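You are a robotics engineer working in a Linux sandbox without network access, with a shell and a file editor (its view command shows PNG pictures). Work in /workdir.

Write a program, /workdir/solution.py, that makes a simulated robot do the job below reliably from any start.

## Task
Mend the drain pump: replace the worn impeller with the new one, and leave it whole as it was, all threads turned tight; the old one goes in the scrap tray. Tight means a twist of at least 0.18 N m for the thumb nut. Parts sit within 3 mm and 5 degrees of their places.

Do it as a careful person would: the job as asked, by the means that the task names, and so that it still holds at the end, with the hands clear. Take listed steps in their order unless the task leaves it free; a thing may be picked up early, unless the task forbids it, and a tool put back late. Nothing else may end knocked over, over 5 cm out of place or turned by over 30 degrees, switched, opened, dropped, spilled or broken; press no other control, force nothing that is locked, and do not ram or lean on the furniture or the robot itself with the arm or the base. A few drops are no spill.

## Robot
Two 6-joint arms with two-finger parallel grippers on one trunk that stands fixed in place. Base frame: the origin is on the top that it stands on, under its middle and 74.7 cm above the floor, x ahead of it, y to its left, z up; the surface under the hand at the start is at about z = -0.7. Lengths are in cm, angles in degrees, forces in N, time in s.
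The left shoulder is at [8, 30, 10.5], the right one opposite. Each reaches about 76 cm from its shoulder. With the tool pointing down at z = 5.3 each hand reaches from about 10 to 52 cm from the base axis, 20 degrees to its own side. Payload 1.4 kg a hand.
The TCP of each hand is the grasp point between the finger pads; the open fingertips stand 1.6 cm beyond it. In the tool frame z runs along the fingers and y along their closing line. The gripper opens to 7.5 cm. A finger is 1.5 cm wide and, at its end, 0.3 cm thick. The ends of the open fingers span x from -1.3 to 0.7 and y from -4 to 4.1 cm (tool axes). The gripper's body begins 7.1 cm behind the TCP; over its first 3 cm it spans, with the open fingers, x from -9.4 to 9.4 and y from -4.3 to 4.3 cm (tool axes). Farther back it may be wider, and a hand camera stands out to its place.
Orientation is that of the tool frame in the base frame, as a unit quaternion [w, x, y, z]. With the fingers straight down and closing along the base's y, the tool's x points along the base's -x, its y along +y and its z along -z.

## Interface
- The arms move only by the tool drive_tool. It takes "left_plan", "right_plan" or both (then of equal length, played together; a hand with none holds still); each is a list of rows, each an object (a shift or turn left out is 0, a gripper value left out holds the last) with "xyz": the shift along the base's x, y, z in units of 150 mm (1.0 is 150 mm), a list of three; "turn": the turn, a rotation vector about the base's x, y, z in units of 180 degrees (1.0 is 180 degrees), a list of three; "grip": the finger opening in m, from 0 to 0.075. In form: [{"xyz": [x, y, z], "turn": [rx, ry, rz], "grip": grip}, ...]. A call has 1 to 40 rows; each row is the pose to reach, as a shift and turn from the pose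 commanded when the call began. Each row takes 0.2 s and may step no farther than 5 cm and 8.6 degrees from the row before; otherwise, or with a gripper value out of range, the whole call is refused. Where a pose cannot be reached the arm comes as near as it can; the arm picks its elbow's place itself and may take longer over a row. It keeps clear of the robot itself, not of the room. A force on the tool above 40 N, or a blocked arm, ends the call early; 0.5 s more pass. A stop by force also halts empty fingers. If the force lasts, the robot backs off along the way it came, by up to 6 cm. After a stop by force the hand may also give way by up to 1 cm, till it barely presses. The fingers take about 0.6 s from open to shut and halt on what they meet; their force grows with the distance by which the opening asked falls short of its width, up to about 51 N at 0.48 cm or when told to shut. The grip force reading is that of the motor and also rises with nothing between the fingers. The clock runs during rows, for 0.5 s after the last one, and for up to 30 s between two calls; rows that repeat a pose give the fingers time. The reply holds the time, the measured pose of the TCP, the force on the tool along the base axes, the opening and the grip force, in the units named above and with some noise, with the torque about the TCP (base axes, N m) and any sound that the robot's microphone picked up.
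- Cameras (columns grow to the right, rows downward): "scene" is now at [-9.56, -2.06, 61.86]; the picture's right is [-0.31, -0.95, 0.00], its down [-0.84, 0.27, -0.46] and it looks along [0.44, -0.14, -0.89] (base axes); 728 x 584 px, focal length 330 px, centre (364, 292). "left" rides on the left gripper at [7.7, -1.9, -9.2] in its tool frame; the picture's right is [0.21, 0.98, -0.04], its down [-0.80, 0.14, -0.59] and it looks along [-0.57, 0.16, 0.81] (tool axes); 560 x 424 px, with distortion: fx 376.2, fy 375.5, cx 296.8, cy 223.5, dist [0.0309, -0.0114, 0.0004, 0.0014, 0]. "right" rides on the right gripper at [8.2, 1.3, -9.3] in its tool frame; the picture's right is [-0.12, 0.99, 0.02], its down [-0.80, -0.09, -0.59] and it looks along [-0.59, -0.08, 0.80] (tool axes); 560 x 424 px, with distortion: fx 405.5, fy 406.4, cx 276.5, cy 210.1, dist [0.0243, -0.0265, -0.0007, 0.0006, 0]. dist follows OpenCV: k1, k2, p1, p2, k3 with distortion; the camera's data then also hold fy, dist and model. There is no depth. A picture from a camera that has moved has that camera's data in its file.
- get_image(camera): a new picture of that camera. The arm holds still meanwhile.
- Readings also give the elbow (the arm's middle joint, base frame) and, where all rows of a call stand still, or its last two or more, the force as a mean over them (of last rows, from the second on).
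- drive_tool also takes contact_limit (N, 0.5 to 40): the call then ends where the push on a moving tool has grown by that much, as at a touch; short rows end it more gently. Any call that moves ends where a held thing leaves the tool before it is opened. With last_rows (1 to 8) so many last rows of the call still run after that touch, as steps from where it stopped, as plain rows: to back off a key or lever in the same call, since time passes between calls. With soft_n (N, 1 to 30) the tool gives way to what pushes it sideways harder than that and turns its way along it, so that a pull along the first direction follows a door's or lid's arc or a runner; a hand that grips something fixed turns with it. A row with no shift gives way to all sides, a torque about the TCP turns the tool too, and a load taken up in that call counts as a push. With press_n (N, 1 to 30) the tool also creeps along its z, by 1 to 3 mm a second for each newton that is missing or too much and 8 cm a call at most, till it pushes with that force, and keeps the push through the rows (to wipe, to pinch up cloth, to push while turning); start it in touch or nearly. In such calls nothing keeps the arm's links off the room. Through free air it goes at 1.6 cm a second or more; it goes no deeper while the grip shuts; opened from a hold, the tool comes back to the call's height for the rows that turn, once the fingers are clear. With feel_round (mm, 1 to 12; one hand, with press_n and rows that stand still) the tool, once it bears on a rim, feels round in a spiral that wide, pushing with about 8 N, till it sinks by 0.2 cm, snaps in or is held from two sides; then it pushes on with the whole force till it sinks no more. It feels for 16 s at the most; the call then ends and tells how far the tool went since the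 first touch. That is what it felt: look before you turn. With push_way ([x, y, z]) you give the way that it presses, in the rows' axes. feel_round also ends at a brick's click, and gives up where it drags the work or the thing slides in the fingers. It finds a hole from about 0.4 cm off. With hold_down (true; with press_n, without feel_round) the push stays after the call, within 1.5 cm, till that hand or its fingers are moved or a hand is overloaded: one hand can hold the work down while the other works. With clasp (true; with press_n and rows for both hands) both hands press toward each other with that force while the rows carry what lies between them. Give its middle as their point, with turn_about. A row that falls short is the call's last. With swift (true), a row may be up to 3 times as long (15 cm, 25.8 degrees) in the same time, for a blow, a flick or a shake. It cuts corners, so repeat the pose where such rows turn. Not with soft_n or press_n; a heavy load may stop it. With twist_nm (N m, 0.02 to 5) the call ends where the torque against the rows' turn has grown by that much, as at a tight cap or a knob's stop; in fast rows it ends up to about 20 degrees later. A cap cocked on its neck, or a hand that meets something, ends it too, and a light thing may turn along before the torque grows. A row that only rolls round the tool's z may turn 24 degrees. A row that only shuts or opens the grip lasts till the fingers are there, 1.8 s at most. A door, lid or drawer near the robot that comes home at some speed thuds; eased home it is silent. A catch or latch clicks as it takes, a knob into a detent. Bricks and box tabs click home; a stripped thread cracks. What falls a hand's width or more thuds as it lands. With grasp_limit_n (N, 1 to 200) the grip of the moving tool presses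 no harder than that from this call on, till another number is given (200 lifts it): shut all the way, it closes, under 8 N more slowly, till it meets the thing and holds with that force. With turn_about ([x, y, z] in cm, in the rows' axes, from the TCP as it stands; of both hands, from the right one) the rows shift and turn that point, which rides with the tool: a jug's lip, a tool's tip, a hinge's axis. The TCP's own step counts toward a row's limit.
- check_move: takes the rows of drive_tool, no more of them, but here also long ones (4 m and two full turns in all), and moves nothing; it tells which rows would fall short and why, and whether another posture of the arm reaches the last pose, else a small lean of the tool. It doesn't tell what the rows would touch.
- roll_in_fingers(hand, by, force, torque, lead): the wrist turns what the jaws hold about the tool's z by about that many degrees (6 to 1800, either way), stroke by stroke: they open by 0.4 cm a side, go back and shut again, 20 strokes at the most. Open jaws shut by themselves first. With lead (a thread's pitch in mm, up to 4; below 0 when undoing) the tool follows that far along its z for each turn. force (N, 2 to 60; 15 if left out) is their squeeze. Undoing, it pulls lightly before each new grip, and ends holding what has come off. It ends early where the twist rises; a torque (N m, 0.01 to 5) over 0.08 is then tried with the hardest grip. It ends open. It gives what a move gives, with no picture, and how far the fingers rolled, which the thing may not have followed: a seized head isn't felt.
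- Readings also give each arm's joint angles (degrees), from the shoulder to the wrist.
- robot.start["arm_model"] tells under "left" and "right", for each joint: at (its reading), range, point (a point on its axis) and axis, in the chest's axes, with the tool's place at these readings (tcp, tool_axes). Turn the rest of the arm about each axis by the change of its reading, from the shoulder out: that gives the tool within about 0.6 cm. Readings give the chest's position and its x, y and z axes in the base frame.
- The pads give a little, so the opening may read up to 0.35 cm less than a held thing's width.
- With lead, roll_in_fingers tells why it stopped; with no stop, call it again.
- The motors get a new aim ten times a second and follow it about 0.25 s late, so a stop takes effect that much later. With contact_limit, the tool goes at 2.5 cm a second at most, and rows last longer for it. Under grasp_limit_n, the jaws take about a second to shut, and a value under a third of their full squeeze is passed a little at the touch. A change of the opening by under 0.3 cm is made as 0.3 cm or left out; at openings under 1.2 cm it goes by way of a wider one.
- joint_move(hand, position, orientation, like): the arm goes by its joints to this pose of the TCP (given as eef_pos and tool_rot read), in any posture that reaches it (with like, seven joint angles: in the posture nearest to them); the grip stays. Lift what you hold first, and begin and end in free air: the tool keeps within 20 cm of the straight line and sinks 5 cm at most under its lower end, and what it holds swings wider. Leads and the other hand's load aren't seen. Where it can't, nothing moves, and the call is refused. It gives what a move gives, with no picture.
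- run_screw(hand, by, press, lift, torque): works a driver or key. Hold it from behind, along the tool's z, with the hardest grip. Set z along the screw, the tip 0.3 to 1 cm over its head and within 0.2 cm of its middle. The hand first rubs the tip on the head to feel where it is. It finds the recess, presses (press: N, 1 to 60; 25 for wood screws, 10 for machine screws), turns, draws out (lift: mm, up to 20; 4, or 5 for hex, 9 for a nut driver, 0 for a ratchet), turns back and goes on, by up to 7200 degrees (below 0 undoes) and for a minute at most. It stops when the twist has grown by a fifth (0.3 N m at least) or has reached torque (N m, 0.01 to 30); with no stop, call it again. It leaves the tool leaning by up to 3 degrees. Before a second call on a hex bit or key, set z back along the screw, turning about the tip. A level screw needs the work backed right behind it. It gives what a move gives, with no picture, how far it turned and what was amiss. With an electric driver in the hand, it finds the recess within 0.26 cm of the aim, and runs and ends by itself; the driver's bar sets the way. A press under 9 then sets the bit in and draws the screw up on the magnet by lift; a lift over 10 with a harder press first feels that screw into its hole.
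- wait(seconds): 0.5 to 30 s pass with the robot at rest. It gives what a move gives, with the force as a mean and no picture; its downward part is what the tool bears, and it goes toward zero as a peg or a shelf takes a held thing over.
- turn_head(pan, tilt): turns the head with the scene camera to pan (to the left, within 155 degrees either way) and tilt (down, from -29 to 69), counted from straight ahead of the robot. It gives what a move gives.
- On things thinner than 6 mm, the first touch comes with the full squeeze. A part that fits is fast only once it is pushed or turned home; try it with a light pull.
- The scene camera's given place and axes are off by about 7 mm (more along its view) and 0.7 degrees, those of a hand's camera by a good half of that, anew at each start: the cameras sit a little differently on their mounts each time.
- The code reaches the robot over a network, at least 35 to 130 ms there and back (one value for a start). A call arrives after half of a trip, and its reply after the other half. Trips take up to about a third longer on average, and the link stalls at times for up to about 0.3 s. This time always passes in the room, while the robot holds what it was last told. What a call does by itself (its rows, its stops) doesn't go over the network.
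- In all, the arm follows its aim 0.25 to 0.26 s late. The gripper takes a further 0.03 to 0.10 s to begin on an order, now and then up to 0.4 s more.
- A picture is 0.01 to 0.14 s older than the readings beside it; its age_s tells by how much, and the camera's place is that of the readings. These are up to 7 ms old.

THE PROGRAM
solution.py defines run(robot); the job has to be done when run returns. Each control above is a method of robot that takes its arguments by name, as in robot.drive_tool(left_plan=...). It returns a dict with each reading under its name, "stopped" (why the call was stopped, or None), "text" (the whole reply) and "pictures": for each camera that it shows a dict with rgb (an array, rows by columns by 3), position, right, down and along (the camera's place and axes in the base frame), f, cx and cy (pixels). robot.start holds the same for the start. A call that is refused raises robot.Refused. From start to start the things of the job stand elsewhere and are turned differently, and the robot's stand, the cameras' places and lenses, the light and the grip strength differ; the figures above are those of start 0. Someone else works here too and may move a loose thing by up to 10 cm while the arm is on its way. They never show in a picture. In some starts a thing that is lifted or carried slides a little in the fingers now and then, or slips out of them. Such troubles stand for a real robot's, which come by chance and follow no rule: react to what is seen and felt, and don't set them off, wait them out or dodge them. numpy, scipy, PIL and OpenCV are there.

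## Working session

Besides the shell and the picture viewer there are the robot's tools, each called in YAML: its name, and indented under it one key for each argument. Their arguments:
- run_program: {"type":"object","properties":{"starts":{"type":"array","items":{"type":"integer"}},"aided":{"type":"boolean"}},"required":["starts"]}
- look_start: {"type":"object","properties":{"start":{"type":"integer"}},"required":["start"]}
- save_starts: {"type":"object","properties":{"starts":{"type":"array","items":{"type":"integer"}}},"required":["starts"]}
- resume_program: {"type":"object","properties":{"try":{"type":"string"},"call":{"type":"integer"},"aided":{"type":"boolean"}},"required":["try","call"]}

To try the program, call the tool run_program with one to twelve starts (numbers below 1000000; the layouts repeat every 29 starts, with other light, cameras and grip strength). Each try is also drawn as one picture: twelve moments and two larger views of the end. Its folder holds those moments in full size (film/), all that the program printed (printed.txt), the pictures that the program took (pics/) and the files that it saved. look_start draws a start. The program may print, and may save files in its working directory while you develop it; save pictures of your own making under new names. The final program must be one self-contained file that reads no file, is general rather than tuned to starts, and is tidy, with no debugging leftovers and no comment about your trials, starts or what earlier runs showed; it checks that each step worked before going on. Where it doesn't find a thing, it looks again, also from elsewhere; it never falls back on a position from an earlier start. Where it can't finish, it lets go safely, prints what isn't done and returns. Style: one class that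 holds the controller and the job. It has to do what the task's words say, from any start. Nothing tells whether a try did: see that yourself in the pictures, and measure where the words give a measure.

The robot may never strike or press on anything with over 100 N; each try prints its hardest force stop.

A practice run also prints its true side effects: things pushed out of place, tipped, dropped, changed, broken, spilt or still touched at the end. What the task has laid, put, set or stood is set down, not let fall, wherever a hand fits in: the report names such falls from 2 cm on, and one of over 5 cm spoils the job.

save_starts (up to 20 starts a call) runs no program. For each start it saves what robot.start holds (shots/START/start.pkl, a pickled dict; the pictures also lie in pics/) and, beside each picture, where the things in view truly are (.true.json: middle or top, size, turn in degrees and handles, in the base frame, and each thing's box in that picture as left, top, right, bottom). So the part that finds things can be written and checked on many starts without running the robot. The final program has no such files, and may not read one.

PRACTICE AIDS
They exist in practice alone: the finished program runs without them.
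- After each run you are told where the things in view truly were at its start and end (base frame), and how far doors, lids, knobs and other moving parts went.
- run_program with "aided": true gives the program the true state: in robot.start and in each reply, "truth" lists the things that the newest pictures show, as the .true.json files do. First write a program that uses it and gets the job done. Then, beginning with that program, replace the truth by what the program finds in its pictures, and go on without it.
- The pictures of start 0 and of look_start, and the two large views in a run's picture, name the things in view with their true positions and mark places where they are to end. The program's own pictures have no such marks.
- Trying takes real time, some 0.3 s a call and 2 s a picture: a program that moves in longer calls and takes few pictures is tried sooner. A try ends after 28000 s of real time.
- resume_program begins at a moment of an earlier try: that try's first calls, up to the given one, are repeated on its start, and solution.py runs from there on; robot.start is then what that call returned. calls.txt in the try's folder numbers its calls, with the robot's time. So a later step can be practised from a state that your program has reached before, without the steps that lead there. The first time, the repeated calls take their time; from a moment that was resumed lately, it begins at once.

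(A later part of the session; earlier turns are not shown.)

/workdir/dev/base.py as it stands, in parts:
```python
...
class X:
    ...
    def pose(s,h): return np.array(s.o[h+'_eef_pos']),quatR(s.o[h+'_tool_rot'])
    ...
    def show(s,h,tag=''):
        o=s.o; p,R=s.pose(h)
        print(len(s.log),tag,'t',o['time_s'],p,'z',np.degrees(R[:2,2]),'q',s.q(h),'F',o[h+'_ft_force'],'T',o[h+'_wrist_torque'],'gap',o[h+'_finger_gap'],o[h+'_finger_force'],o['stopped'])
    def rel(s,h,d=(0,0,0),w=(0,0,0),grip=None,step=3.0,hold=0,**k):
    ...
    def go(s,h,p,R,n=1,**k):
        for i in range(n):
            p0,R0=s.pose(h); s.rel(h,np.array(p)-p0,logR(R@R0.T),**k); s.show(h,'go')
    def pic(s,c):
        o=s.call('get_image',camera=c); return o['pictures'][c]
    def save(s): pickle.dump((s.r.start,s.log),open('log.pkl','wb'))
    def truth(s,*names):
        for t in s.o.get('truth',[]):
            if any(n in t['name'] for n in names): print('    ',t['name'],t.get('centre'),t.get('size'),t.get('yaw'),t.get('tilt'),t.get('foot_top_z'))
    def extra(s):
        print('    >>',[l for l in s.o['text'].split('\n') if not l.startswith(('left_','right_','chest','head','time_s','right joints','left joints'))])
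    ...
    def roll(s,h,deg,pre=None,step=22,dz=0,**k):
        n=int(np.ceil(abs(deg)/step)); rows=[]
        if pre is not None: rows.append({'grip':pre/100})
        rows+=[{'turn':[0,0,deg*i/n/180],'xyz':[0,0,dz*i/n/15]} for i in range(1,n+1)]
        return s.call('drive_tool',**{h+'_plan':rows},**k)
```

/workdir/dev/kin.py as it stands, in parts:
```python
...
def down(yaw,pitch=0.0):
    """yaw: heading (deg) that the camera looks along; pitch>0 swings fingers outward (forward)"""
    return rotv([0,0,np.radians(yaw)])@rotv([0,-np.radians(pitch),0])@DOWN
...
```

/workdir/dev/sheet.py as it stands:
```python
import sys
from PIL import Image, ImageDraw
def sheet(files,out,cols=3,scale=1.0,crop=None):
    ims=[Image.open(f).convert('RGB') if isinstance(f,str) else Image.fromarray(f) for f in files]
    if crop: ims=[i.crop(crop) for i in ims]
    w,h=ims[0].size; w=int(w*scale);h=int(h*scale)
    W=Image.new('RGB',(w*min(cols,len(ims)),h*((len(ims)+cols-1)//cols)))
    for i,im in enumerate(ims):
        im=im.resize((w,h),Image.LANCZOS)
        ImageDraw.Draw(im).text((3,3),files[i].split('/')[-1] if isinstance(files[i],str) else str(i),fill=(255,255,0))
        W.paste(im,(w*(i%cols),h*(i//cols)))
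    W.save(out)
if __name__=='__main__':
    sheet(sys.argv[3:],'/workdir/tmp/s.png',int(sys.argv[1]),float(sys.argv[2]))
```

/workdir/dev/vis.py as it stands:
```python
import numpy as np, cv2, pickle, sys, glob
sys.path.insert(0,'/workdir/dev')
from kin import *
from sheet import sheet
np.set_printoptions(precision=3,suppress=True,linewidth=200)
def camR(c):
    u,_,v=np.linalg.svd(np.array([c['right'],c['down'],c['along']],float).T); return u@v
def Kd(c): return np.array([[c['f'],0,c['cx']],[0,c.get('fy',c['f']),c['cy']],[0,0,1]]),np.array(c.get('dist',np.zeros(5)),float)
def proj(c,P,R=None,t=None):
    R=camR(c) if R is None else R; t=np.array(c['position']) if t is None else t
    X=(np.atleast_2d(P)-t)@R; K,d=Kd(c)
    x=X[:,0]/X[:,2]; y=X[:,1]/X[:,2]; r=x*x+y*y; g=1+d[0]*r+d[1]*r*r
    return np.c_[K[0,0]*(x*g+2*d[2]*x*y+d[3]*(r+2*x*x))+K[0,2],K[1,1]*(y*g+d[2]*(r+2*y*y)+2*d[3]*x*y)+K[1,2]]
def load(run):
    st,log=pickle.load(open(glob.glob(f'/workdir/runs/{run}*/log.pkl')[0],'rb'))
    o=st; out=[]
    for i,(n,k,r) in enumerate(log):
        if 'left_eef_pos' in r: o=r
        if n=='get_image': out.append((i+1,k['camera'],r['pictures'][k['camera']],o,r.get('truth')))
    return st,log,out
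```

run_program:
  starts: [0,29,58]
  aided: true

```text
start 0: the program ran to its end; ended at 239 s after 182 calls; force stops 0; side effects: none; picture: runs/007_start0/film.png
truly, at the start (base frame, cm): new impeller middle [18.8, 7.9, 0.5], turned -106.0 degrees; pump housing middle [17.3, -5.0, 8.1], turned -97.0 degrees; clamp bar middle [18.8, -5.2, 8.8], turned -97.0 degrees; thumb nut middle [19.4, -0.1, 9.6], turned 3.0 degrees; thumb nut middle [18.3, -10.2, 9.6], turned -112.0 degrees; scrap top [21.8, -32.7, -0.3], turned -82.0 degrees; scrap tray middle [21.8, -32.7, 0.8], turned -82.0 degrees; dust filter middle [35.2, -37.6, 0.2], turned -97.0 degrees; leaflet middle [44.2, -4.7, 13.6], turned -94.0 degrees; trim sleeve middle [-3.0, -38.2, 2.2], turned -97.0 degrees
truly, at the end (base frame, cm): new impeller middle [18.8, 7.9, 0.5], turned -106.0 degrees; pump housing middle [17.3, -5.3, 9.0], turned -87.0 degrees; clamp bar middle [18.9, -5.1, 9.6], turned -96.0 degrees; thumb nut middle [19.4, -0.1, 10.1], turned -169.0 degrees; scrap top [21.8, -32.7, -0.3], turned -82.0 degrees; leaflet middle [44.3, -4.8, 13.6], turned -94.0 degrees; scrap tray middle [21.8, -32.7, 0.8], turned -82.0 degrees; dust filter middle [35.2, -37.6, 0.2], turned -97.0 degrees; trim sleeve middle [-3.0, -38.2, 2.2], turned -97.0 degrees
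 -5.4] T [-0.09, 0.04, 0.03] gap 2.79 38.2 None
    >> []
     pump housing [17.3, -5.0, 8.8] [6.7, 9.8, 6.1] -96.0 2 [5.6, 11.9]
159 pull t 218.7 [18.82 -5.23 12.18] z [-0.97 -1.69] q [59.5 12.3 92.1 77.7 90.1 19.9] F [-1.8, -0.6, -11.3] T [-0.35, 0.01, 0.03] gap 2.79 39.0 None
    >> []
     pump housing [17.3, -5.1, 8.9] [6.7, 9.8, 6.1] -96.0 4 [5.6, 12.3]
161 pull t 220.0 [18.96 -5.11 12.5 ] z [-1.62 -3.62] q [59.7 14.3 89.2 80.4 90.5 20.2] F [-1.2, -0.3, -15.9] T [-0.42, 0.05, 0.03] gap 2.79 38.6 None
    >> []
     pump housing [17.3, -5.1, 9.2] [6.7, 9.8, 6.1] -96.0 8 [5.6, 12.9]
163 go t 222.2 [  9.06 -15.03  15.36] z [1.77 4.18] q [ 70.3 -21.8 115.   82.2  90.2  30.3] F [0.3, 1.4, 2.2] T [0.01, -0.01, -0.02] gap 0.0 23.2 stopped in row 5 (right hand): the held thing left the tool; the commanded pose is now the measured one
164 go t 223.8 [  9.05 -14.93   6.05] z [0.1 0.4] q [ 70.3 -17.  133.7  62.9  90.   30.2] F [0.9, -0.2, 1.1] T [0.01, 0.02, 0.03] gap 0.0 22.9 None
166 touch t 225.4 [  9.03 -14.97   5.42] z [-0.04  0.11] q [ 70.3 -16.6 134.9  61.5  89.9  30.4] F [0.6, 1.7, 0.5] T [-0.01, 0.01, -0.02] gap 0.0 22.6 stopped in row 5 (right hand): the force on the tool changed by as much as was asked; the commanded pose now lies on the row's line, as far along as the tool got
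    >> ["stopped in row 5 (right hand): the force on the tool changed by as much as was asked; the commanded pose now lies on the row's line, as far along as the tool got"]
171 go t 228.6 [  9.1  -15.03  15.1 ] z [0.07 0.15] q [ 70.  -17.9 113.7  84.1  89.9  29.9] F [-0.9, -0.6, -2.3] T [0.0, -0.02, 0.01] gap 4.0 0.0 None
     pump housing [17.3, -5.3, 9.0] [6.7, 9.8, 6.1] -87.0 6 [5.4, 12.7]
172 go t 231.2 [18.51 -5.16 13.99] z [ 0.11 -0.04] q [ 54.2   0.  101.1  78.9  90.1  93.5] F [-1.5, -2.4, -1.2] T [0.02, -0.01, 0.02] gap 7.5 0.0 None
174 go t 232.8 [16.96 -5.18 14.02] z [0. 0.] q [58.2  4.2 96.8 79.  90.  59.1] F [-1.1, -1.1, -1.1] T [0.0, 0.0, -0.05] gap 7.5 0.2 None
176 go t 234.9 [16.85 -6.99 14.05] z [0.16 0.2 ] q [62.6  5.4 95.5 79.  90.  12.8] F [0.1, 0.8, 0.5] T [-0.02, 0.02, -0.03] gap 7.5 0.0 None
178 go t 236.8 [18.87 -8.19 13.94] z [ 0.   -0.16] q [ 64.    4.5  96.7  79.   90.1 -26.4] F [0.5, 1.4, 0.9] T [-0.02, -0.01, -0.02] gap 7.5 0.0 None
180 go t 238.5 [19.75 -7.28 13.96] z [ 0.06 -0.15] q [ 67.3   2.5  98.7  78.9  90.1 -62.6] F [0.4, 1.4, 0.9] T [0.0, -0.01, -0.03] gap 7.5 0.0 None
     new impeller [18.8, 7.9, 0.5] [4.3, 4.3, 2.3] -106.0 0 [-0.7, 1.7]

start 29: the program ran to its end; ended at 235 s after 182 calls; force stops 0; side effects: none; picture: runs/007_start29/film.png
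truly, at the start (base frame, cm): new impeller middle [18.8, 7.9, 0.5], turned -106.0 degrees; pump housing middle [17.3, -5.0, 8.1], turned -97.0 degrees; clamp bar middle [18.8, -5.2, 8.8], turned -97.0 degrees; thumb nut middle [19.4, -0.1, 9.6], turned 3.0 degrees; thumb nut middle [18.3, -10.2, 9.6], turned -112.0 degrees; scrap top [21.8, -32.7, -0.3], turned -82.0 degrees; scrap tray middle [21.8, -32.7, 0.8], turned -82.0 degrees; dust filter middle [35.2, -37.6, 0.2], turned -97.0 degrees; leaflet middle [44.2, -4.7, 13.6], turned -94.0 degrees; trim sleeve middle [-3.0, -38.2, 2.2], turned -97.0 degrees
truly, at the end (base frame, cm): new impeller middle [18.8, 7.9, 0.5], turned -106.0 degrees; pump housing middle [17.3, -5.0, 8.1], turned -96.0 degrees; clamp bar middle [18.8, -5.2, 8.8], turned -96.0 degrees; thumb nut middle [19.4, -0.1, 10.1], turned -176.0 degrees; scrap top [21.8, -32.7, -0.3], turned -82.0 degrees; leaflet middle [44.2, -4.7, 13.6], turned -94.0 degrees; scrap tray middle [21.8, -32.7, 0.8], turned -82.0 degrees; dust filter middle [35.2, -37.6, 0.2], turned -97.0 degrees; trim sleeve middle [-3.0, -38.2, 2.2], turned -97.0 degrees
.2  11.23] z [-0.65 -0.23] q [59.4 11.1 95.4 74.1 89.6 19.7] F [-1.5, -1.1, 0.6] T [0.09, -0.01, 0.0] gap 2.77 39.3 None
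    >> []
     pump housing [17.3, -5.0, 8.1] [6.7, 9.8, 6.1] -96.0 1 [5.0, 11.2]
157 pull t 213.6 [18.84 -5.21 11.94] z [-1.06 -1.11] q [59.4 11.8 93.1 76.5 89.7 19.6] F [-0.3, -0.4, -3.7] T [-0.02, 0.04, 0.02] gap 2.77 38.6 None
    >> []
     pump housing [17.4, -4.9, 8.7] [6.7, 9.8, 6.1] -96.0 2 [5.6, 11.9]
159 pull t 214.8 [18.89 -5.21 12.14] z [-1.6  -2.65] q [59.5 13.4 91.  78.7 90.  19.8] F [-2.4, -1.6, -10.9] T [-0.25, 0.07, 0.04] gap 2.77 38.9 None
    >> []
     pump housing [17.4, -4.9, 8.9] [6.7, 9.8, 6.1] -96.0 4 [5.6, 12.2]
161 pull t 216.1 [19.01 -5.06 12.7 ] z [-1.94 -3.74] q [59.6 14.9 88.1 81.3 90.3 20. ] F [-1.5, -1.6, -14.1] T [-0.44, 0.05, 0.08] gap 2.81 40.1 None
    >> []
     pump housing [17.4, -5.0, 9.4] [6.7, 9.8, 6.1] -96.0 10 [5.6, 13.3]
163 go t 218.2 [  9.24 -14.98  15.34] z [1.8  3.09] q [ 70.3 -20.7 114.4  82.7  90.7  30.3] F [1.1, 0.6, 0.3] T [0.03, -0.02, -0.04] gap 0.0 27.1 stopped in row 5 (right hand): the held thing left the tool; the commanded pose is now the measured one
164 go t 219.6 [  8.85 -15.12   6.06] z [0.35 0.37] q [ 70.8 -17.7 134.1  63.1  90.2  30.7] F [0.8, -1.9, -0.1] T [0.01, 0.04, -0.01] gap 0.0 26.8 None
166 touch t 221.4 [  8.97 -15.01   4.11] z [0.18 0.19] q [ 70.5 -15.7 137.4  58.2  90.1  30.6] F [0.0, 0.2, -0.8] T [0.0, 0.01, -0.01] gap 0.0 27.3 None
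    >> []
171 go t 224.7 [  9.06 -14.99  15.15] z [0.07 0.15] q [ 70.3 -17.8 113.5  84.2  90.2  30.2] F [-0.7, -1.9, -2.3] T [0.04, -0.02, 0.03] gap 4.0 0.0 None
     pump housing [17.3, -5.0, 8.1] [6.7, 9.8, 6.1] -96.0 0 [5.0, 11.1]
172 go t 227.4 [18.73 -5.15 14.19] z [-0.19 -0.18] q [ 53.9   0.4 100.4  79.4  90.   93.6] F [-1.9, -1.9, -1.2] T [-0.02, -0.04, 0.03] gap 7.51 0.1 None
174 go t 229.1 [16.84 -5.33 13.95] z [0.   0.23] q [58.2  3.6 97.5 78.7 89.9 59.1] F [-1.4, -2.6, -1.1] T [0.01, 0.01, -0.01] gap 7.51 0.0 None
176 go t 231.1 [16.8  -7.08 14.  ] z [0. 0.] q [62.6  5.3 95.7 79.  90.  12.4] F [-1.1, -2.2, -1.9] T [0.04, 0.02, -0.04] gap 7.51 0.0 None
178 go t 232.8 [18.9  -8.03 13.93] z [-0.08 -0.24] q [ 63.9   4.9  96.3  79.   90.  -26. ] F [0.8, -0.3, -0.2] T [0.05, -0.01, -0.03] gap 7.51 0.1 None
180 go t 234.6 [19.79 -7.28 14.03] z [-0.31  0.15] q [ 67.    2.5  98.6  79.   89.7 -62.9] F [0.1, 0.5, 0.4] T [-0.01, -0.03, -0.03] gap 7.51 0.0 None
     new impeller [18.8, 7.9, 0.5] [4.3, 4.3, 2.3] -106.0 0 [-0.7, 1.7]

start 58: the program ran to its end; ended at 231 s after 182 calls; force stops 0; side effects: none; picture: runs/007_start58/film.png
truly, at the start (base frame, cm): new impeller middle [18.8, 7.9, 0.5], turned -106.0 degrees; pump housing middle [17.3, -5.0, 8.1], turned -97.0 degrees; clamp bar middle [18.8, -5.2, 8.8], turned -97.0 degrees; thumb nut middle [19.4, -0.1, 9.6], turned 3.0 degrees; thumb nut middle [18.3, -10.2, 9.6], turned -112.0 degrees; scrap top [21.8, -32.7, -0.3], turned -82.0 degrees; scrap tray middle [21.8, -32.7, 0.8], turned -82.0 degrees; dust filter middle [35.2, -37.6, 0.2], turned -97.0 degrees; leaflet middle [44.2, -4.7, 13.6], turned -94.0 degrees; trim sleeve middle [-3.0, -38.2, 2.2], turned -97.0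 degrees
truly, at the end (base frame, cm): new impeller middle [18.8, 7.9, 0.5], turned -106.0 degrees; pump housing middle [17.3, -5.0, 8.1], turned -96.0 degrees; clamp bar middle [18.8, -5.2, 8.8], turned -96.0 degrees; shaft clip middle [18.8, -5.2, 8.3], turned -97.0 degrees; thumb nut middle [19.4, -0.1, 10.1], turned 101.0 degrees; scrap top [21.8, -32.7, -0.3], turned -82.0 degrees; leaflet middle [44.4, -4.8, 13.6], turned -94.0 degrees; scrap tray middle [21.8, -32.7, 0.8], turned -82.0 degrees; dust filter middle [35.2, -37.6, 0.2], turned -97.0 degrees; trim sleeve middle [-3.0, -38.2, 2.2], turned -97.0 degrees
-5.29 11.21] z [-0.97 -0.35] q [59.3 11.  95.6 74.2 89.4 19.7] F [-1.1, -1.3, 0.8] T [0.13, -0.02, -0.03] gap 2.77 38.4 None
    >> []
     pump housing [17.3, -4.9, 8.1] [6.7, 9.8, 6.1] -97.0 1 [5.0, 11.2]
157 pull t 210.1 [18.67 -5.39 11.86] z [-1.28 -1.19] q [59.3 11.5 93.7 76.4 89.5 19.8] F [-1.9, -2.2, -4.4] T [-0.08, 0.09, 0.04] gap 2.77 38.6 None
    >> []
     pump housing [17.3, -5.0, 8.7] [6.7, 9.8, 6.1] -97.0 1 [5.5, 11.8]
159 pull t 211.3 [18.74 -5.36 12.12] z [-2.04 -2.8 ] q [59.4 13.2 91.3 78.9 89.8 19.9] F [-2.2, -1.6, -11.5] T [-0.29, 0.06, -0.03] gap 2.77 38.5 None
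    >> []
     pump housing [17.3, -5.0, 8.9] [6.7, 9.8, 6.1] -97.0 4 [5.5, 12.2]
161 pull t 212.6 [18.86 -5.19 12.53] z [-2.08 -4.03] q [59.6 14.7 88.7 81.1 90.3 20.3] F [-2.5, -1.5, -13.1] T [-0.32, 0.06, 0.01] gap 2.79 39.1 None
    >> []
     pump housing [17.3, -5.0, 9.3] [6.7, 9.8, 6.1] -97.0 9 [5.5, 13.0]
163 go t 214.7 [  9.54 -14.94  15.36] z [2.62 3.16] q [ 70.1 -20.7 114.3  82.4  91.4  29.9] F [1.0, -1.6, 0.0] T [0.0, -0.04, 0.04] gap 0.0 25.0 stopped in row 5 (right hand): the held thing left the tool; the commanded pose is now the measured one
164 go t 216.1 [  9.17 -14.97   5.86] z [0.61 0.34] q [ 70.2 -17.  134.1  62.5  90.5  30.4] F [-0.2, -0.5, 1.6] T [-0.02, -0.01, -0.03] gap 0.0 24.8 None
166 touch t 217.9 [  9.13 -15.05   4.09] z [0.32 0.12] q [ 70.2 -15.7 137.4  58.1  90.3  30.3] F [-1.8, 0.7, 0.0] T [-0.01, 0.03, -0.03] gap 0.0 24.6 None
    >> []
171 go t 221.1 [  8.94 -15.03  15.07] z [0.07 0.15] q [ 70.5 -18.1 113.8  84.   90.   30.2] F [-0.7, -1.2, -1.7] T [0.0, -0.02, 0.02] gap 3.99 0.1 None
     pump housing [17.3, -5.0, 8.1] [6.7, 9.8, 6.1] -96.0 0 [5.0, 11.1]
172 go t 223.9 [18.86 -5.04 14.04] z [0.12 0.32] q [ 53.7   0.3 100.8  78.6  89.9  93.5] F [-2.9, -2.2, -1.6] T [0.0, 0.02, 0.03] gap 7.5 0.1 None
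174 go t 225.6 [17.04 -5.23 13.8 ] z [-0.23  0.  ] q [57.9  4.3 97.2 78.6 89.9 58.8] F [-1.7, -2.4, -1.9] T [0.02, -0.01, -0.03] gap 7.5 0.1 None
176 go t 227.6 [16.78 -7.04 14.03] z [0.1  0.05] q [62.7  5.2 95.7 79.  90.1 12.5] F [0.3, 0.5, -0.1] T [-0.02, -0.03, -0.06] gap 7.5 0.1 None
178 go t 229.3 [18.71 -8.27 14.06] z [0.24 0.08] q [ 64.1   3.9  97.1  78.9  90.1 -25.6] F [1.1, 1.4, 0.5] T [-0.02, 0.01, -0.04] gap 7.5 0.1 None
180 go t 231.1 [19.97 -7.19 14.17] z [-0.1   0.05] q [ 66.9   2.7  98.   79.3  89.9 -63.2] F [0.5, 1.8, 1.0] T [-0.04, -0.01, -0.04] gap 7.5 0.1 None
     new impeller [18.8, 7.9, 0.5] [4.3, 4.3, 2.3] -106.0 0 [-0.7, 1.7]
```

```bash
cd /workdir; ls runs; grep -v " go t" runs/007_start0/printed.txt | grep -v ">> \[\]" | grep -v " roll t" | sed 's/ q \[[^]]*\]//' | cut -c1-200
```

```text
003_start0
004_start0
005_start0
006_start0
007_start0
007_start29
007_start58
7  t 6.3 [18.49 -9.92 10.48] z [-0.47  0.03] F [1.4, 0.8, -0.1] T [0.02, -0.01, 0.06] gap 3.6 0.0 None
41 pull t 74.7 [ 18.38 -10.14  12.68] z [-0.3 -0.6] F [0.3, 0.9, 0.0] T [0.01, -0.03, 0.0] gap 2.36 9.4 None
     thumb nut [19.4, -0.1, 9.6] [2.4, 2.4, 1.9] 3.0 0 [8.7, 10.5]
     thumb nut [18.1, -10.4, 11.8] [2.4, 2.4, 1.9] 72.0 1 [10.8, 12.7]
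43 pull t 76.0 [ 18.45 -10.08  14.13] z [-0.17 -0.38] F [-0.5, -0.5, -0.9] T [0.0, 0.01, 0.0] gap 2.36 9.4 None
     thumb nut [19.4, -0.1, 9.6] [2.4, 2.4, 1.9] 3.0 0 [8.7, 10.5]
     thumb nut [18.1, -10.3, 13.2] [2.4, 2.4, 1.9] 72.0 1 [12.3, 14.2]
48 touch t 80.7 [ 27.35 -14.92   0.99] z [0.28 0.22] F [0.2, -0.1, 2.9] T [-0.04, 0.0, 0.01] gap 2.36 9.2 None
     thumb nut [19.4, -0.1, 9.6] [2.4, 2.4, 1.9] 3.0 0 [8.7, 10.5]
     thumb nut [27.1, -15.0, 0.2] [2.4, 2.4, 1.9] 47.0 0 [-0.7, 1.2]
59  t 89.5 [19.62  0.21 10.49] z [-0.08  0.51] F [2.6, 3.7, 3.3] T [-0.02, 0.06, 0.03] gap 3.57 0.0 None
93 pull t 157.3 [19.6   0.13 11.13] z [-0.63 -2.02] F [-1.7, -3.0, -9.1] T [0.06, 0.02, -0.03] gap 2.4 9.9 None
     thumb nut [19.4, -0.1, 10.1] [2.4, 2.4, 1.9] -171.0 0 [9.2, 11.1]
     thumb nut [27.1, -15.0, 0.2] [2.4, 2.4, 1.9] 47.0 0 [-0.7, 1.2]
95 pull t 159.1 [19.63  0.19 12.01] z [-0.85 -2.3 ] F [-0.9, -4.0, -12.4] T [0.07, -0.04, -0.02] gap 2.31 13.3 None
     thumb nut [19.4, -0.1, 10.1] [2.4, 2.4, 1.9] -163.0 0 [9.2, 11.1]
     thumb nut [27.1, -15.0, 0.2] [2.4, 2.4, 1.9] 47.0 0 [-0.7, 1.2]
100 touch t 165.2 [ 27.03 -18.87   0.95] z [0.32 0.12] F [0.4, -0.5, 1.8] T [0.0, -0.02, 0.0] gap 0.07 0.0 stopped in row 6 (right hand): the force on the tool changed by as much as was asked; the com
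    >> ["stopped in row 6 (right hand): the force on the tool changed by as much as was asked; the commanded pose now lies on the row's line, as far along as the tool got"]
     thumb nut [19.4, -0.1, 10.1] [2.4, 2.4, 1.9] -170.0 0 [9.2, 11.0]
     thumb nut [26.9, -14.6, 0.2] [2.4, 2.4, 1.9] 45.0 0 [-0.7, 1.2]
121 bar t 184.0 [19.02 -5.15 10.04] z [ 0.65 -0.04] F [0.1, 0.1, -0.5] T [0.0, -0.01, 0.13] gap 4.11 26.3 None
123 pull t 185.3 [19.01 -5.25 10.7 ] z [ 0.38 -0.43] F [0.2, -1.2, -5.4] T [-0.1, -0.03, 0.1] gap 4.11 26.2 None
     clamp bar [18.8, -5.3, 9.4] [12.9, 4.1, 1.3] -98.0 1 [8.7, 10.1]
125 pull t 187.1 [19.04 -5.07 11.47] z [-0.04 -0.81] F [0.1, -0.1, -5.9] T [-0.2, 0.0, 0.1] gap 4.08 30.1 None
     clamp bar [18.8, -5.1, 10.1] [12.9, 4.1, 1.3] -98.0 10 [8.3, 11.8]
127 pull t 188.4 [19.03 -4.83 11.98] z [-0.83 -1.65] F [-1.6, -5.4, -17.4] T [0.07, -0.07, -0.06] gap 4.08 30.2 None
     clamp bar [18.7, -4.8, 10.5] [12.9, 4.1, 1.3] -100.0 16 [8.1, 12.9]
132 touch t 194.2 [ 17.97 -20.19   3.43] z [0.07 1.13] F [0.2, 0.5, 0.3] T [0.07, 0.02, 0.0] gap 0.0 0.0 stopped in row 3 (right hand): the force on the tool changed by as much as was asked; the comma
    >> ["stopped in row 3 (right hand): the force on the tool changed by as much as was asked; the commanded pose now lies on the row's line, as far along as the tool got"]
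     clamp bar [18.8, -5.1, 8.8] [12.9, 4.1, 1.3] -98.0 0 [8.1, 9.4]
153 housing t 214.9 [18.75 -5.18 11.13] z [0.36 1.71] F [-0.3, -0.5, 11.9] T [-0.06, -0.08, 0.0] gap 2.79 38.5 None
155 pull t 216.2 [18.77 -5.2  11.22] z [0.01 0.98] F [-1.1, -2.4, -1.2] T [0.1, -0.06, 0.0] gap 2.79 38.2 None
     pump housing [17.3, -4.9, 8.1] [6.7, 9.8, 6.1] -96.0 1 [5.0, 11.2]
157 pull t 217.4 [18.79 -5.28 11.93] z [-0.54 -0.19] F [-2.7, -2.5, -5.4] T [-0.09, 0.04, 0.03] gap 2.79 38.2 None
     pump housing [17.3, -5.0, 8.8] [6.7, 9.8, 6.1] -96.0 2 [5.6, 11.9]
159 pull t 218.7 [18.82 -5.23 12.18] z [-0.97 -1.69] F [-1.8, -0.6, -11.3] T [-0.35, 0.01, 0.03] gap 2.79 39.0 None
     pump housing [17.3, -5.1, 8.9] [6.7, 9.8, 6.1] -96.0 4 [5.6, 12.3]
161 pull t 220.0 [18.96 -5.11 12.5 ] z [-1.62 -3.62] F [-1.2, -0.3, -15.9] T [-0.42, 0.05, 0.03] gap 2.79 38.6 None
     pump housing [17.3, -5.1, 9.2] [6.7, 9.8, 6.1] -96.0 8 [5.6, 12.9]
166 touch t 225.4 [  9.03 -14.97   5.42] z [-0.04  0.11] F [0.6, 1.7, 0.5] T [-0.01, 0.01, -0.02] gap 0.0 22.6 stopped in row 5 (right hand): the force on the tool changed by as much as was asked; the
    >> ["stopped in row 5 (right hand): the force on the tool changed by as much as was asked; the commanded pose now lies on the row's line, as far along as the tool got"]
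     pump housing [17.3, -5.3, 9.0] [6.7, 9.8, 6.1] -87.0 6 [5.4, 12.7]
     new impeller [18.8, 7.9, 0.5] [4.3, 4.3, 2.3] -106.0 0 [-0.7, 1.7]
```

```bash
cd /workdir; cat > tmp/t.py <<'E'
import sys; sys.path.insert(0,'/workdir/dev')
from vis import *
for run in ('007_start0','007_start58'):
    st,log,pics=load(run); last={}
    o=st
    for i,(n,k,r) in enumerate(log):
        if 'right_eef_pos' in r: o=r
        for t in r.get('truth',[]):
            if t['name']=='leaflet' or (t['name']=='thumb nut' and t['centre'][2]<1):
                v=(t['centre'],t['yaw'])
                if last.get(t['name'])!=v: print(run,i+1,t['name'],v,o['time_s'],o['right_eef_pos'],o['right_joint angles'][-1]); last[t['name']]=v
E
python3 tmp/t.py; ls runs/007_start0/film
```

```text
007_start0 1 leaflet ([44.2, -4.7, 13.6], -94.0) 1.4 [25.93, -22.15, 15.71] 1.1
007_start0 48 thumb nut ([27.1, -15.1, 0.3], 47.0) 80.7 [27.35, -14.92, 0.99] -3.6
007_start0 49 thumb nut ([27.1, -15.0, 0.2], 47.0) 81.9 [27.29, -14.84, 1.01] -3.7
007_start0 49 leaflet ([44.3, -4.8, 13.6], -94.0) 81.9 [27.29, -14.84, 1.01] -3.7
007_start0 101 thumb nut ([26.9, -14.6, 0.2], 45.0) 166.2 [26.91, -18.81, 1.03] -10.1
007_start58 1 leaflet ([44.2, -4.7, 13.6], -94.0) 1.4 [25.84, -22.21, 15.72] 0.8
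007_start58 48 thumb nut ([27.3, -15.1, 0.5], -82.0) 78.7 [27.51, -14.99, 1.01] -3.9
007_start58 49 thumb nut ([27.1, -14.9, 0.2], -82.0) 79.6 [27.35, -14.91, 1.03] -4.0
007_start58 49 leaflet ([44.4, -4.8, 13.6], -94.0) 79.6 [27.35, -14.91, 1.03] -4.0
007_start58 101 thumb nut ([27.1, -14.4, 0.2], -85.0) 161.0 [27.05, -18.7, 1.02] -10.2
00_0s.png
01_19s.png
02_38s.png
03_57s.png
04_76s.png
05_93s.png
06_112s.png
07_134s.png
08_159s.png
09_188s.png
10_225s.png
11_239s.png
```

View /workdir/runs/007_start0/film.png

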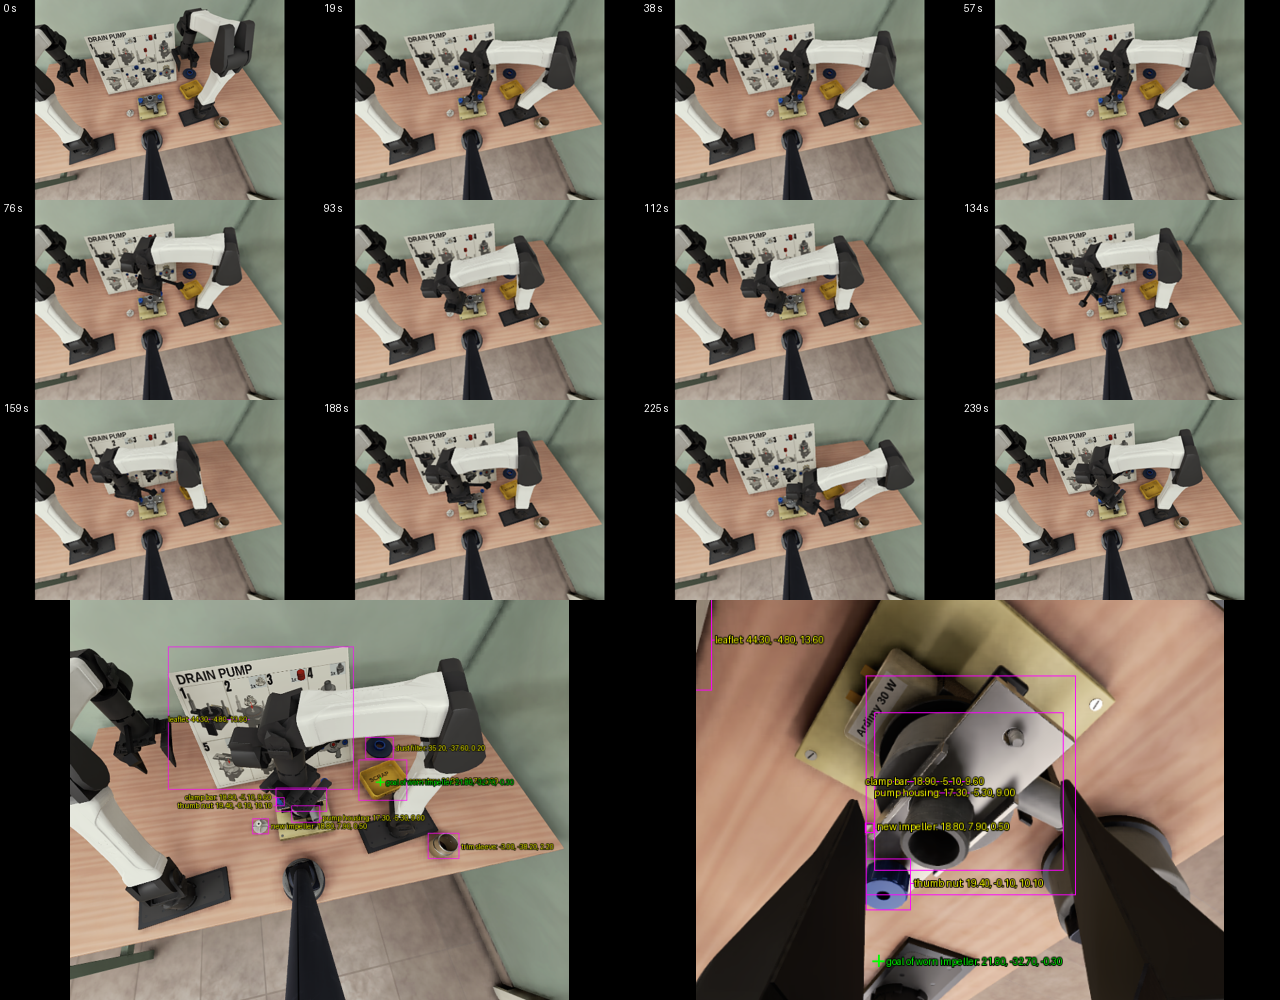

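```bash
cd /workdir; cat > dev/e4.py <<'E'
import sys
def run(robot):
    sys.stdout=open('out.txt','w',buffering=1)
    x=X(robot); h='right'
    def putdown(p,yaw,z,g):
        x.go(h,[p[0],p[1],x.pose(h)[0][2]],down(yaw),1)
        x.go(h,[p[0],p[1],z+1.2],down(yaw),1); x.pic(h)
        x.rel(h,[0,0,-1.8],step=.3,contact_limit=4); x.show(h,'touch'); x.extra()
        x.rel(h,grip=g); x.pic(h)
        x.rel(h,[0,0,4]); x.pic(h)
        x.go(h,[p[0],p[1],15],down(yaw),1)
    def views(z):
        for yaw,dx,dy in ((-40,0,0),(0,-2,0),(50,-2,-2),(90,0,-3),(130,1,-2)):
            x.go(h,[18.8+dx,-5.2+dy,z],down(yaw),1,grip=7.5); x.pic(h)
    try:
        x.go(h,[26,-22,16],down(20),1,grip=3.6)
        views(16)
        for c,spot,z in (([18.3,-10.1],[29.5,-24],1.3),([19.4,0],[22,-35],1.7)):
            x.go(h,c+[14],down(50),1,grip=3.6); x.pic(h)
            x.go(h,c+[10.7],down(50),2); x.pic(h)
            x.roll(h,-95,swift=True); x.show(h)
            for i in range(11):
                x.rel(h,grip=0,grasp_limit_n=30 if i==0 else 15)
                x.roll(h,215 if i<10 else 100,dz=0.05,swift=True,step=24); x.show(h,'roll'); x.truth('nut')
                if i<10: x.roll(h,-215,pre=3.4,swift=True,step=24)
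            x.pic(h)
            x.rel(h,[0,0,1.8],step=.5); x.show(h,'pull'); x.truth('nut'); x.pic(h)
            x.rel(h,[0,0,1.5],step=.5); x.show(h,'pull'); x.truth('nut'); x.pic(h)
            putdown(spot,0,z,3.6); x.truth('nut')
        views(15)
        x.go(h,[18.8,-5.2,14],down(83),1,grip=5.6); x.pic(h)
        x.go(h,[18.8,-5.2,10.1],down(83),2); x.pic(h)
        x.rel(h,grip=0,grasp_limit_n=30); x.show(h,'bar'); x.pic(h)
        for i in range(3):
            x.rel(h,[0,0,1.5],step=.5); x.show(h,'pull'); x.truth('bar'); x.pic(h)
        putdown([19,-19],-7,1.3,5.6); x.truth('bar')
        views(15)
        x.go(h,[18.8,-5.2,14],down(40),1,grip=4); x.pic(h)
        x.go(h,[18.8,-5.2,10.3],down(40),2); x.pic(h)
        x.rel(h,grip=0,grasp_limit_n=40); x.show(h,'housing'); x.pic(h)
        for i in range(4):
            x.rel(h,[0,0,1.5],step=.5); x.show(h,'pull'); x.extra(); x.truth('hous'); x.pic(h)
        putdown([8,-15],40,4.6,4); x.truth('hous')
        views(14); x.truth('clip','imp'); x.pic('scene')
        x.go(h,[18.8,-5.2,12],down(0),1,grip=3); x.pic(h)
        x.go(h,[18.8,-5.2,9.4],down(0),2); x.pic(h)
        x.rel(h,grip=0,grasp_limit_n=200); x.show(h,'clip'); x.pic(h)
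        for i in range(6):
            x.rel(h,[0,0,.8],step=.3); x.show(h,'pull'); x.extra(); x.truth('clip','worn'); x.pic(h)
        putdown([29,-29],0,1.2,3); x.truth('clip')
        views(14)
        x.go(h,[18.8,-5.2,12],down(0),1,grip=3); x.pic(h)
        x.go(h,[18.8,-5.2,8.5],down(0),2); x.pic(h)
        x.rel(h,grip=0,grasp_limit_n=200); x.show(h,'worn'); x.pic(h)
        for i in range(6):
            x.rel(h,[0,0,1],step=.3); x.show(h,'pull'); x.extra(); x.truth('clip','worn'); x.pic(h)
        putdown([22,-30],0,2.8,3); x.truth('worn')
        views(14); x.pic('scene')
    finally: x.save()
E
cat dev/kin.py dev/base.py dev/e4.py > solution.py
```

```text
(no output)
```

run_program:
  starts: [0,29,58]
  aided: true

```text
start 0: the program ran to its end; ended at 324 s after 269 calls; force stops 0; side effects: none; picture: runs/008_start0/film.png
truly, at the start (base frame, cm): new impeller middle [18.8, 7.9, 0.5], turned -106.0 degrees; pump housing middle [17.3, -5.0, 8.1], turned -97.0 degrees; clamp bar middle [18.8, -5.2, 8.8], turned -97.0 degrees; thumb nut middle [19.4, -0.1, 9.6], turned 3.0 degrees; thumb nut middle [18.3, -10.2, 9.6], turned -112.0 degrees; scrap top [21.8, -32.7, -0.3], turned -82.0 degrees; scrap tray middle [21.8, -32.7, 0.8], turned -82.0 degrees; dust filter middle [35.2, -37.6, 0.2], turned -97.0 degrees; leaflet middle [44.2, -4.7, 13.6], turned -94.0 degrees; trim sleeve middle [-3.0, -38.2, 2.2], turned -97.0 degrees
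truly, at the end (base frame, cm): new impeller middle [18.8, 7.9, 0.5], turned -106.0 degrees; pump housing middle [19.9, -5.2, 9.1], turned -93.0 degrees; clamp bar middle [19.2, -19.1, 0.6], turned 170.0 degrees; thumb nut middle [22.7, -34.6, 0.6], turned -144.0 degrees; thumb nut middle [25.6, -23.1, 0.2], turned -102.0 degrees; scrap top [21.8, -32.7, -0.3], turned -82.0 degrees; leaflet middle [45.2, -3.4, 13.6], turned -93.0 degrees; scrap tray middle [21.8, -32.7, 0.8], turned -82.0 degrees; dust filter middle [35.2, -37.6, 0.2], turned -97.0 degrees; trim sleeve middle [-3.0, -38.2, 2.2], turned -97.0 degrees

start 29: the program ran to its end; ended at 317 s after 269 calls; force stops 0; side effects: none; picture: runs/008_start29/film.png
truly, at the start (base frame, cm): new impeller middle [18.8, 7.9, 0.5], turned -106.0 degrees; pump housing middle [17.3, -5.0, 8.1], turned -97.0 degrees; clamp bar middle [18.8, -5.2, 8.8], turned -97.0 degrees; thumb nut middle [19.4, -0.1, 9.6], turned 3.0 degrees; thumb nut middle [18.3, -10.2, 9.6], turned -112.0 degrees; scrap top [21.8, -32.7, -0.3], turned -82.0 degrees; scrap tray middle [21.8, -32.7, 0.8], turned -82.0 degrees; dust filter middle [35.2, -37.6, 0.2], turned -97.0 degrees; leaflet middle [44.2, -4.7, 13.6], turned -94.0 degrees; trim sleeve middle [-3.0, -38.2, 2.2], turned -97.0 degrees
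truly, at the end (base frame, cm): new impeller middle [18.8, 7.9, 0.5], turned -106.0 degrees; pump housing middle [6.4, -15.1, 2.3], turned -96.0 degrees; clamp bar middle [19.2, -19.0, -0.1], turned 171.0 degrees; shaft clip middle [29.2, -28.8, 0.0], turned -97.0 degrees; thumb nut middle [22.3, -34.8, 0.6], turned -6.0 degrees; thumb nut middle [29.2, -23.8, 0.2], turned -110.0 degrees; worn impeller middle [22.3, -29.7, 0.9], turned -97.0 degrees; scrap top [21.8, -32.7, -0.3], turned -82.0 degrees; leaflet middle [45.2, -4.8, 13.6], turned -92.0 degrees; scrap tray middle [21.8, -32.7, 0.8], turned -82.0 degrees; dust filter middle [35.2, -37.6, 0.2], turned -97.0 degrees; trim sleeve middle [-3.0, -38.2, 2.2], turned -97.0 degrees

start 58: the program ran to its end; ended at 319 s after 269 calls; force stops 0; side effects: none; picture: runs/008_start58/film.png
truly, at the start (base frame, cm): new impeller middle [18.8, 7.9, 0.5], turned -106.0 degrees; pump housing middle [17.3, -5.0, 8.1], turned -97.0 degrees; clamp bar middle [18.8, -5.2, 8.8], turned -97.0 degrees; thumb nut middle [19.4, -0.1, 9.6], turned 3.0 degrees; thumb nut middle [18.3, -10.2, 9.6], turned -112.0 degrees; scrap top [21.8, -32.7, -0.3], turned -82.0 degrees; scrap tray middle [21.8, -32.7, 0.8], turned -82.0 degrees; dust filter middle [35.2, -37.6, 0.2], turned -97.0 degrees; leaflet middle [44.2, -4.7, 13.6], turned -94.0 degrees; trim sleeve middle [-3.0, -38.2, 2.2], turned -97.0 degrees
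truly, at the end (base frame, cm): new impeller middle [18.8, 7.9, 0.5], turned -106.0 degrees; pump housing middle [6.6, -15.1, 2.3], turned -97.0 degrees; clamp bar middle [19.1, -19.2, -0.1], turned 172.0 degrees; shaft clip middle [29.2, -28.5, 0.0], turned -98.0 degrees; thumb nut middle [22.4, -34.5, 0.6], turned 16.0 degrees; thumb nut middle [31.6, -23.2, 0.5], turned -70.0 degrees; worn impeller middle [22.2, -29.9, 0.9], turned -99.0 degrees; scrap top [21.7, -33.1, -0.3], turned -82.0 degrees; leaflet middle [45.1, -4.7, 13.6], turned -92.0 degrees; scrap tray middle [21.7, -33.1, 0.8], turned -82.0 degrees; dust filter middle [35.2, -37.6, 0.2], turned -97.0 degrees; trim sleeve middle [-3.0, -38.2, 2.2], turned -97.0 degrees
```

```bash
cd /workdir; grep -v " go t" runs/008_start0/out.txt | grep -v ">> \[\]" | sed 's/ q \[[^]]*\]//' | cut -c1-170 | awk '/ bar t/{f=1} f' | grep -v ">> \[\"stopped"
```

```text
131 bar t 204.2 [19.02 -5.19 10.04] z [ 0.4  -0.11] F [-0.7, -0.2, 1.0] T [-0.02, 0.02, 0.18] gap 4.11 27.8 None
133 pull t 205.5 [19.   -5.23 11.06] z [ 0.12 -0.66] F [0.1, -1.4, -1.5] T [0.01, -0.03, 0.17] gap 4.11 28.4 None
135 pull t 206.8 [18.99 -5.33 12.43] z [ 0.03 -0.89] F [-0.7, -1.0, -2.5] T [0.03, -0.06, 0.04] gap 4.11 28.3 None
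137 pull t 208.0 [18.94 -5.27 14.1 ] z [ 0.12 -0.66] F [-0.8, -1.0, -2.3] T [0.01, -0.01, 0.02] gap 4.11 28.1 None
142 touch t 214.1 [ 18.81 -19.09   1.81] z [-0.24 -0.21] F [2.2, -0.1, -0.8] T [-0.02, 0.01, 0.03] gap 4.1 26.4 stopped in row 5 (right hand): the force on the tool chang
     clamp bar [19.2, -19.1, 0.6] [12.9, 4.1, 1.3] 170.0 7 [-0.7, 2.0]
163 housing t 232.9 [18.85 -5.27 10.18] z [-0.25 -0.33] F [-0.2, 1.2, -0.2] T [0.0, 0.01, 0.03] gap 2.77 40.1 None
165 pull t 234.2 [18.95 -5.21 11.4 ] z [-0.25 -0.33] F [-0.3, -1.1, -1.0] T [0.04, -0.02, 0.0] gap 2.77 39.9 None
     pump housing [17.4, -5.0, 9.3] [6.7, 9.8, 6.1] -97.0 0 [6.2, 12.4]
167 pull t 235.6 [18.96 -5.22 12.93] z [-0.31 -0.48] F [0.4, -0.8, -1.5] T [0.02, 0.0, 0.01] gap 2.77 40.0 None
     pump housing [17.4, -5.0, 10.8] [6.7, 9.8, 6.1] -97.0 0 [7.8, 13.9]
169 pull t 236.8 [18.97 -5.25 14.43] z [-0.25 -0.33] F [-0.8, -0.7, -0.2] T [0.03, -0.03, -0.01] gap 2.77 40.0 None
     pump housing [17.4, -5.0, 12.3] [6.7, 9.8, 6.1] -97.0 0 [9.2, 15.4]
171 pull t 238.1 [19.02 -5.22 16.11] z [-0.18 -0.19] F [-0.8, -1.8, -0.7] T [0.06, -0.01, 0.02] gap 2.06 0.0 None
     pump housing [19.3, -4.1, 9.6] [6.7, 9.8, 6.1] -78.0 19 [5.5, 13.8]
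176 touch t 242.8 [  7.99 -14.86   4.21] z [-0.12  0.32] F [0.5, -0.2, -0.5] T [-0.01, 0.01, -0.03] gap 0.0 10.6 None
     pump housing [19.8, -4.8, 9.1] [6.7, 9.8, 6.1] -70.0 26 [4.1, 14.0]
     new impeller [18.8, 7.9, 0.5] [4.3, 4.3, 2.3] -106.0 0 [-0.7, 1.7]
     worn impeller [18.8, -5.2, 6.4] [4.3, 4.3, 2.3] -99.0 0 [5.2, 7.6]
198 clip t 262.9 [18.35 -5.05 11.3 ] z [-0.46  2.75] F [0.2, -2.2, 22.0] T [-0.1, -0.22, -0.02] gap 0.0 39.6 None
200 pull t 264.2 [18.35 -5.02 11.34] z [-0.57  2.52] F [-1.9, -3.2, 16.8] T [-0.03, -0.17, 0.03] gap 0.0 39.1 None
     worn impeller [18.8, -5.1, 6.4] [4.3, 4.3, 2.3] -123.0 0 [5.2, 7.6]
202 pull t 265.5 [18.37 -5.   11.37] z [-1.03  2.06] F [-0.2, -2.3, 13.8] T [0.03, -0.14, 0.05] gap 0.0 39.7 None
     worn impeller [18.8, -5.1, 6.4] [4.3, 4.3, 2.3] -123.0 0 [5.2, 7.6]
204 pull t 266.8 [18.38 -5.   11.42] z [-1.26  1.6 ] F [-0.8, -2.6, 7.2] T [0.05, -0.02, 0.03] gap 0.0 39.1 None
     worn impeller [18.8, -5.1, 6.4] [4.3, 4.3, 2.3] -123.0 0 [5.2, 7.6]
206 pull t 268.1 [18.41 -4.99 11.47] z [-1.49  0.34] F [-0.4, -1.3, 3.7] T [0.05, -0.01, 0.02] gap 0.0 39.4 None
     worn impeller [18.8, -5.1, 6.4] [4.3, 4.3, 2.3] -123.0 0 [5.2, 7.6]
208 pull t 269.3 [18.62 -5.16 11.65] z [-1.03 -0.92] F [-0.4, -1.6, 0.2] T [0.01, 0.06, 0.0] gap 0.0 38.8 None
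     worn impeller [18.8, -5.1, 6.4] [4.3, 4.3, 2.3] -123.0 0 [5.2, 7.6]
210 pull t 270.6 [18.78 -5.2  12.22] z [-0.8  -1.26] F [0.6, -0.2, -1.1] T [0.03, 0.03, -0.01] gap 0.0 39.7 None
     worn impeller [18.8, -5.1, 6.4] [4.3, 4.3, 2.3] -123.0 0 [5.2, 7.6]
215 touch t 276.4 [ 29.15 -29.31   0.99] z [0.57 0.12] F [-0.7, -0.2, -0.3] T [-0.02, 0.04, -0.02] gap 0.0 39.8 None
236 worn t 296.8 [18.08 -5.13 10.78] z [-1.26  2.75] F [-1.3, -3.4, 29.3] T [-0.06, -0.35, -0.01] gap 0.0 38.0 None
238 pull t 298.3 [18.18 -4.97 10.99] z [-1.26  2.98] F [-1.6, -3.7, 24.1] T [-0.05, -0.32, 0.04] gap 0.0 37.7 None
     worn impeller [18.8, -5.2, 6.4] [4.3, 4.3, 2.3] -124.0 0 [5.2, 7.6]
240 pull t 299.7 [18.2  -4.9  11.29] z [-1.15  2.17] F [-1.2, -3.2, 18.7] T [0.0, -0.18, -0.01] gap 0.0 37.8 None
     worn impeller [18.8, -5.2, 6.4] [4.3, 4.3, 2.3] -124.0 0 [5.2, 7.6]
242 pull t 301.2 [18.25 -4.89 11.34] z [-1.37  1.83] F [-1.8, -2.6, 13.2] T [0.04, -0.13, 0.03] gap 0.0 37.5 None
     worn impeller [18.8, -5.2, 6.4] [4.3, 4.3, 2.3] -124.0 0 [5.2, 7.6]
244 pull t 302.7 [18.27 -4.86 11.41] z [-1.49  1.03] F [-2.4, -3.0, 7.2] T [0.04, -0.05, 0.04] gap 0.0 36.8 None
     worn impeller [18.8, -5.2, 6.4] [4.3, 4.3, 2.3] -124.0 0 [5.2, 7.6]
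246 pull t 304.2 [18.45 -5.01 11.5 ] z [-1.72 -0.57] F [-0.8, -0.2, 0.7] T [0.02, 0.06, 0.04] gap 0.0 37.2 None
     worn impeller [18.8, -5.2, 6.4] [4.3, 4.3, 2.3] -124.0 0 [5.2, 7.6]
248 pull t 305.7 [19.   -5.25 12.13] z [-0.   -1.49] F [-1.1, -1.7, -0.6] T [0.02, 0.03, 0.0] gap 0.0 37.0 None
     worn impeller [18.8, -5.2, 6.4] [4.3, 4.3, 2.3] -124.0 0 [5.2, 7.6]
253 touch t 310.4 [ 21.93 -30.09   3.87] z [0.11 0.23] F [0.1, -0.4, 0.3] T [-0.02, 0.01, 0.04] gap 0.0 37.4 None
    >> ["right hand out of reach, approached as far as the arm can: row 2 (row 2: the arm would meet the robot's body; short by 0.3 cm and 0.0 degrees)"]
```

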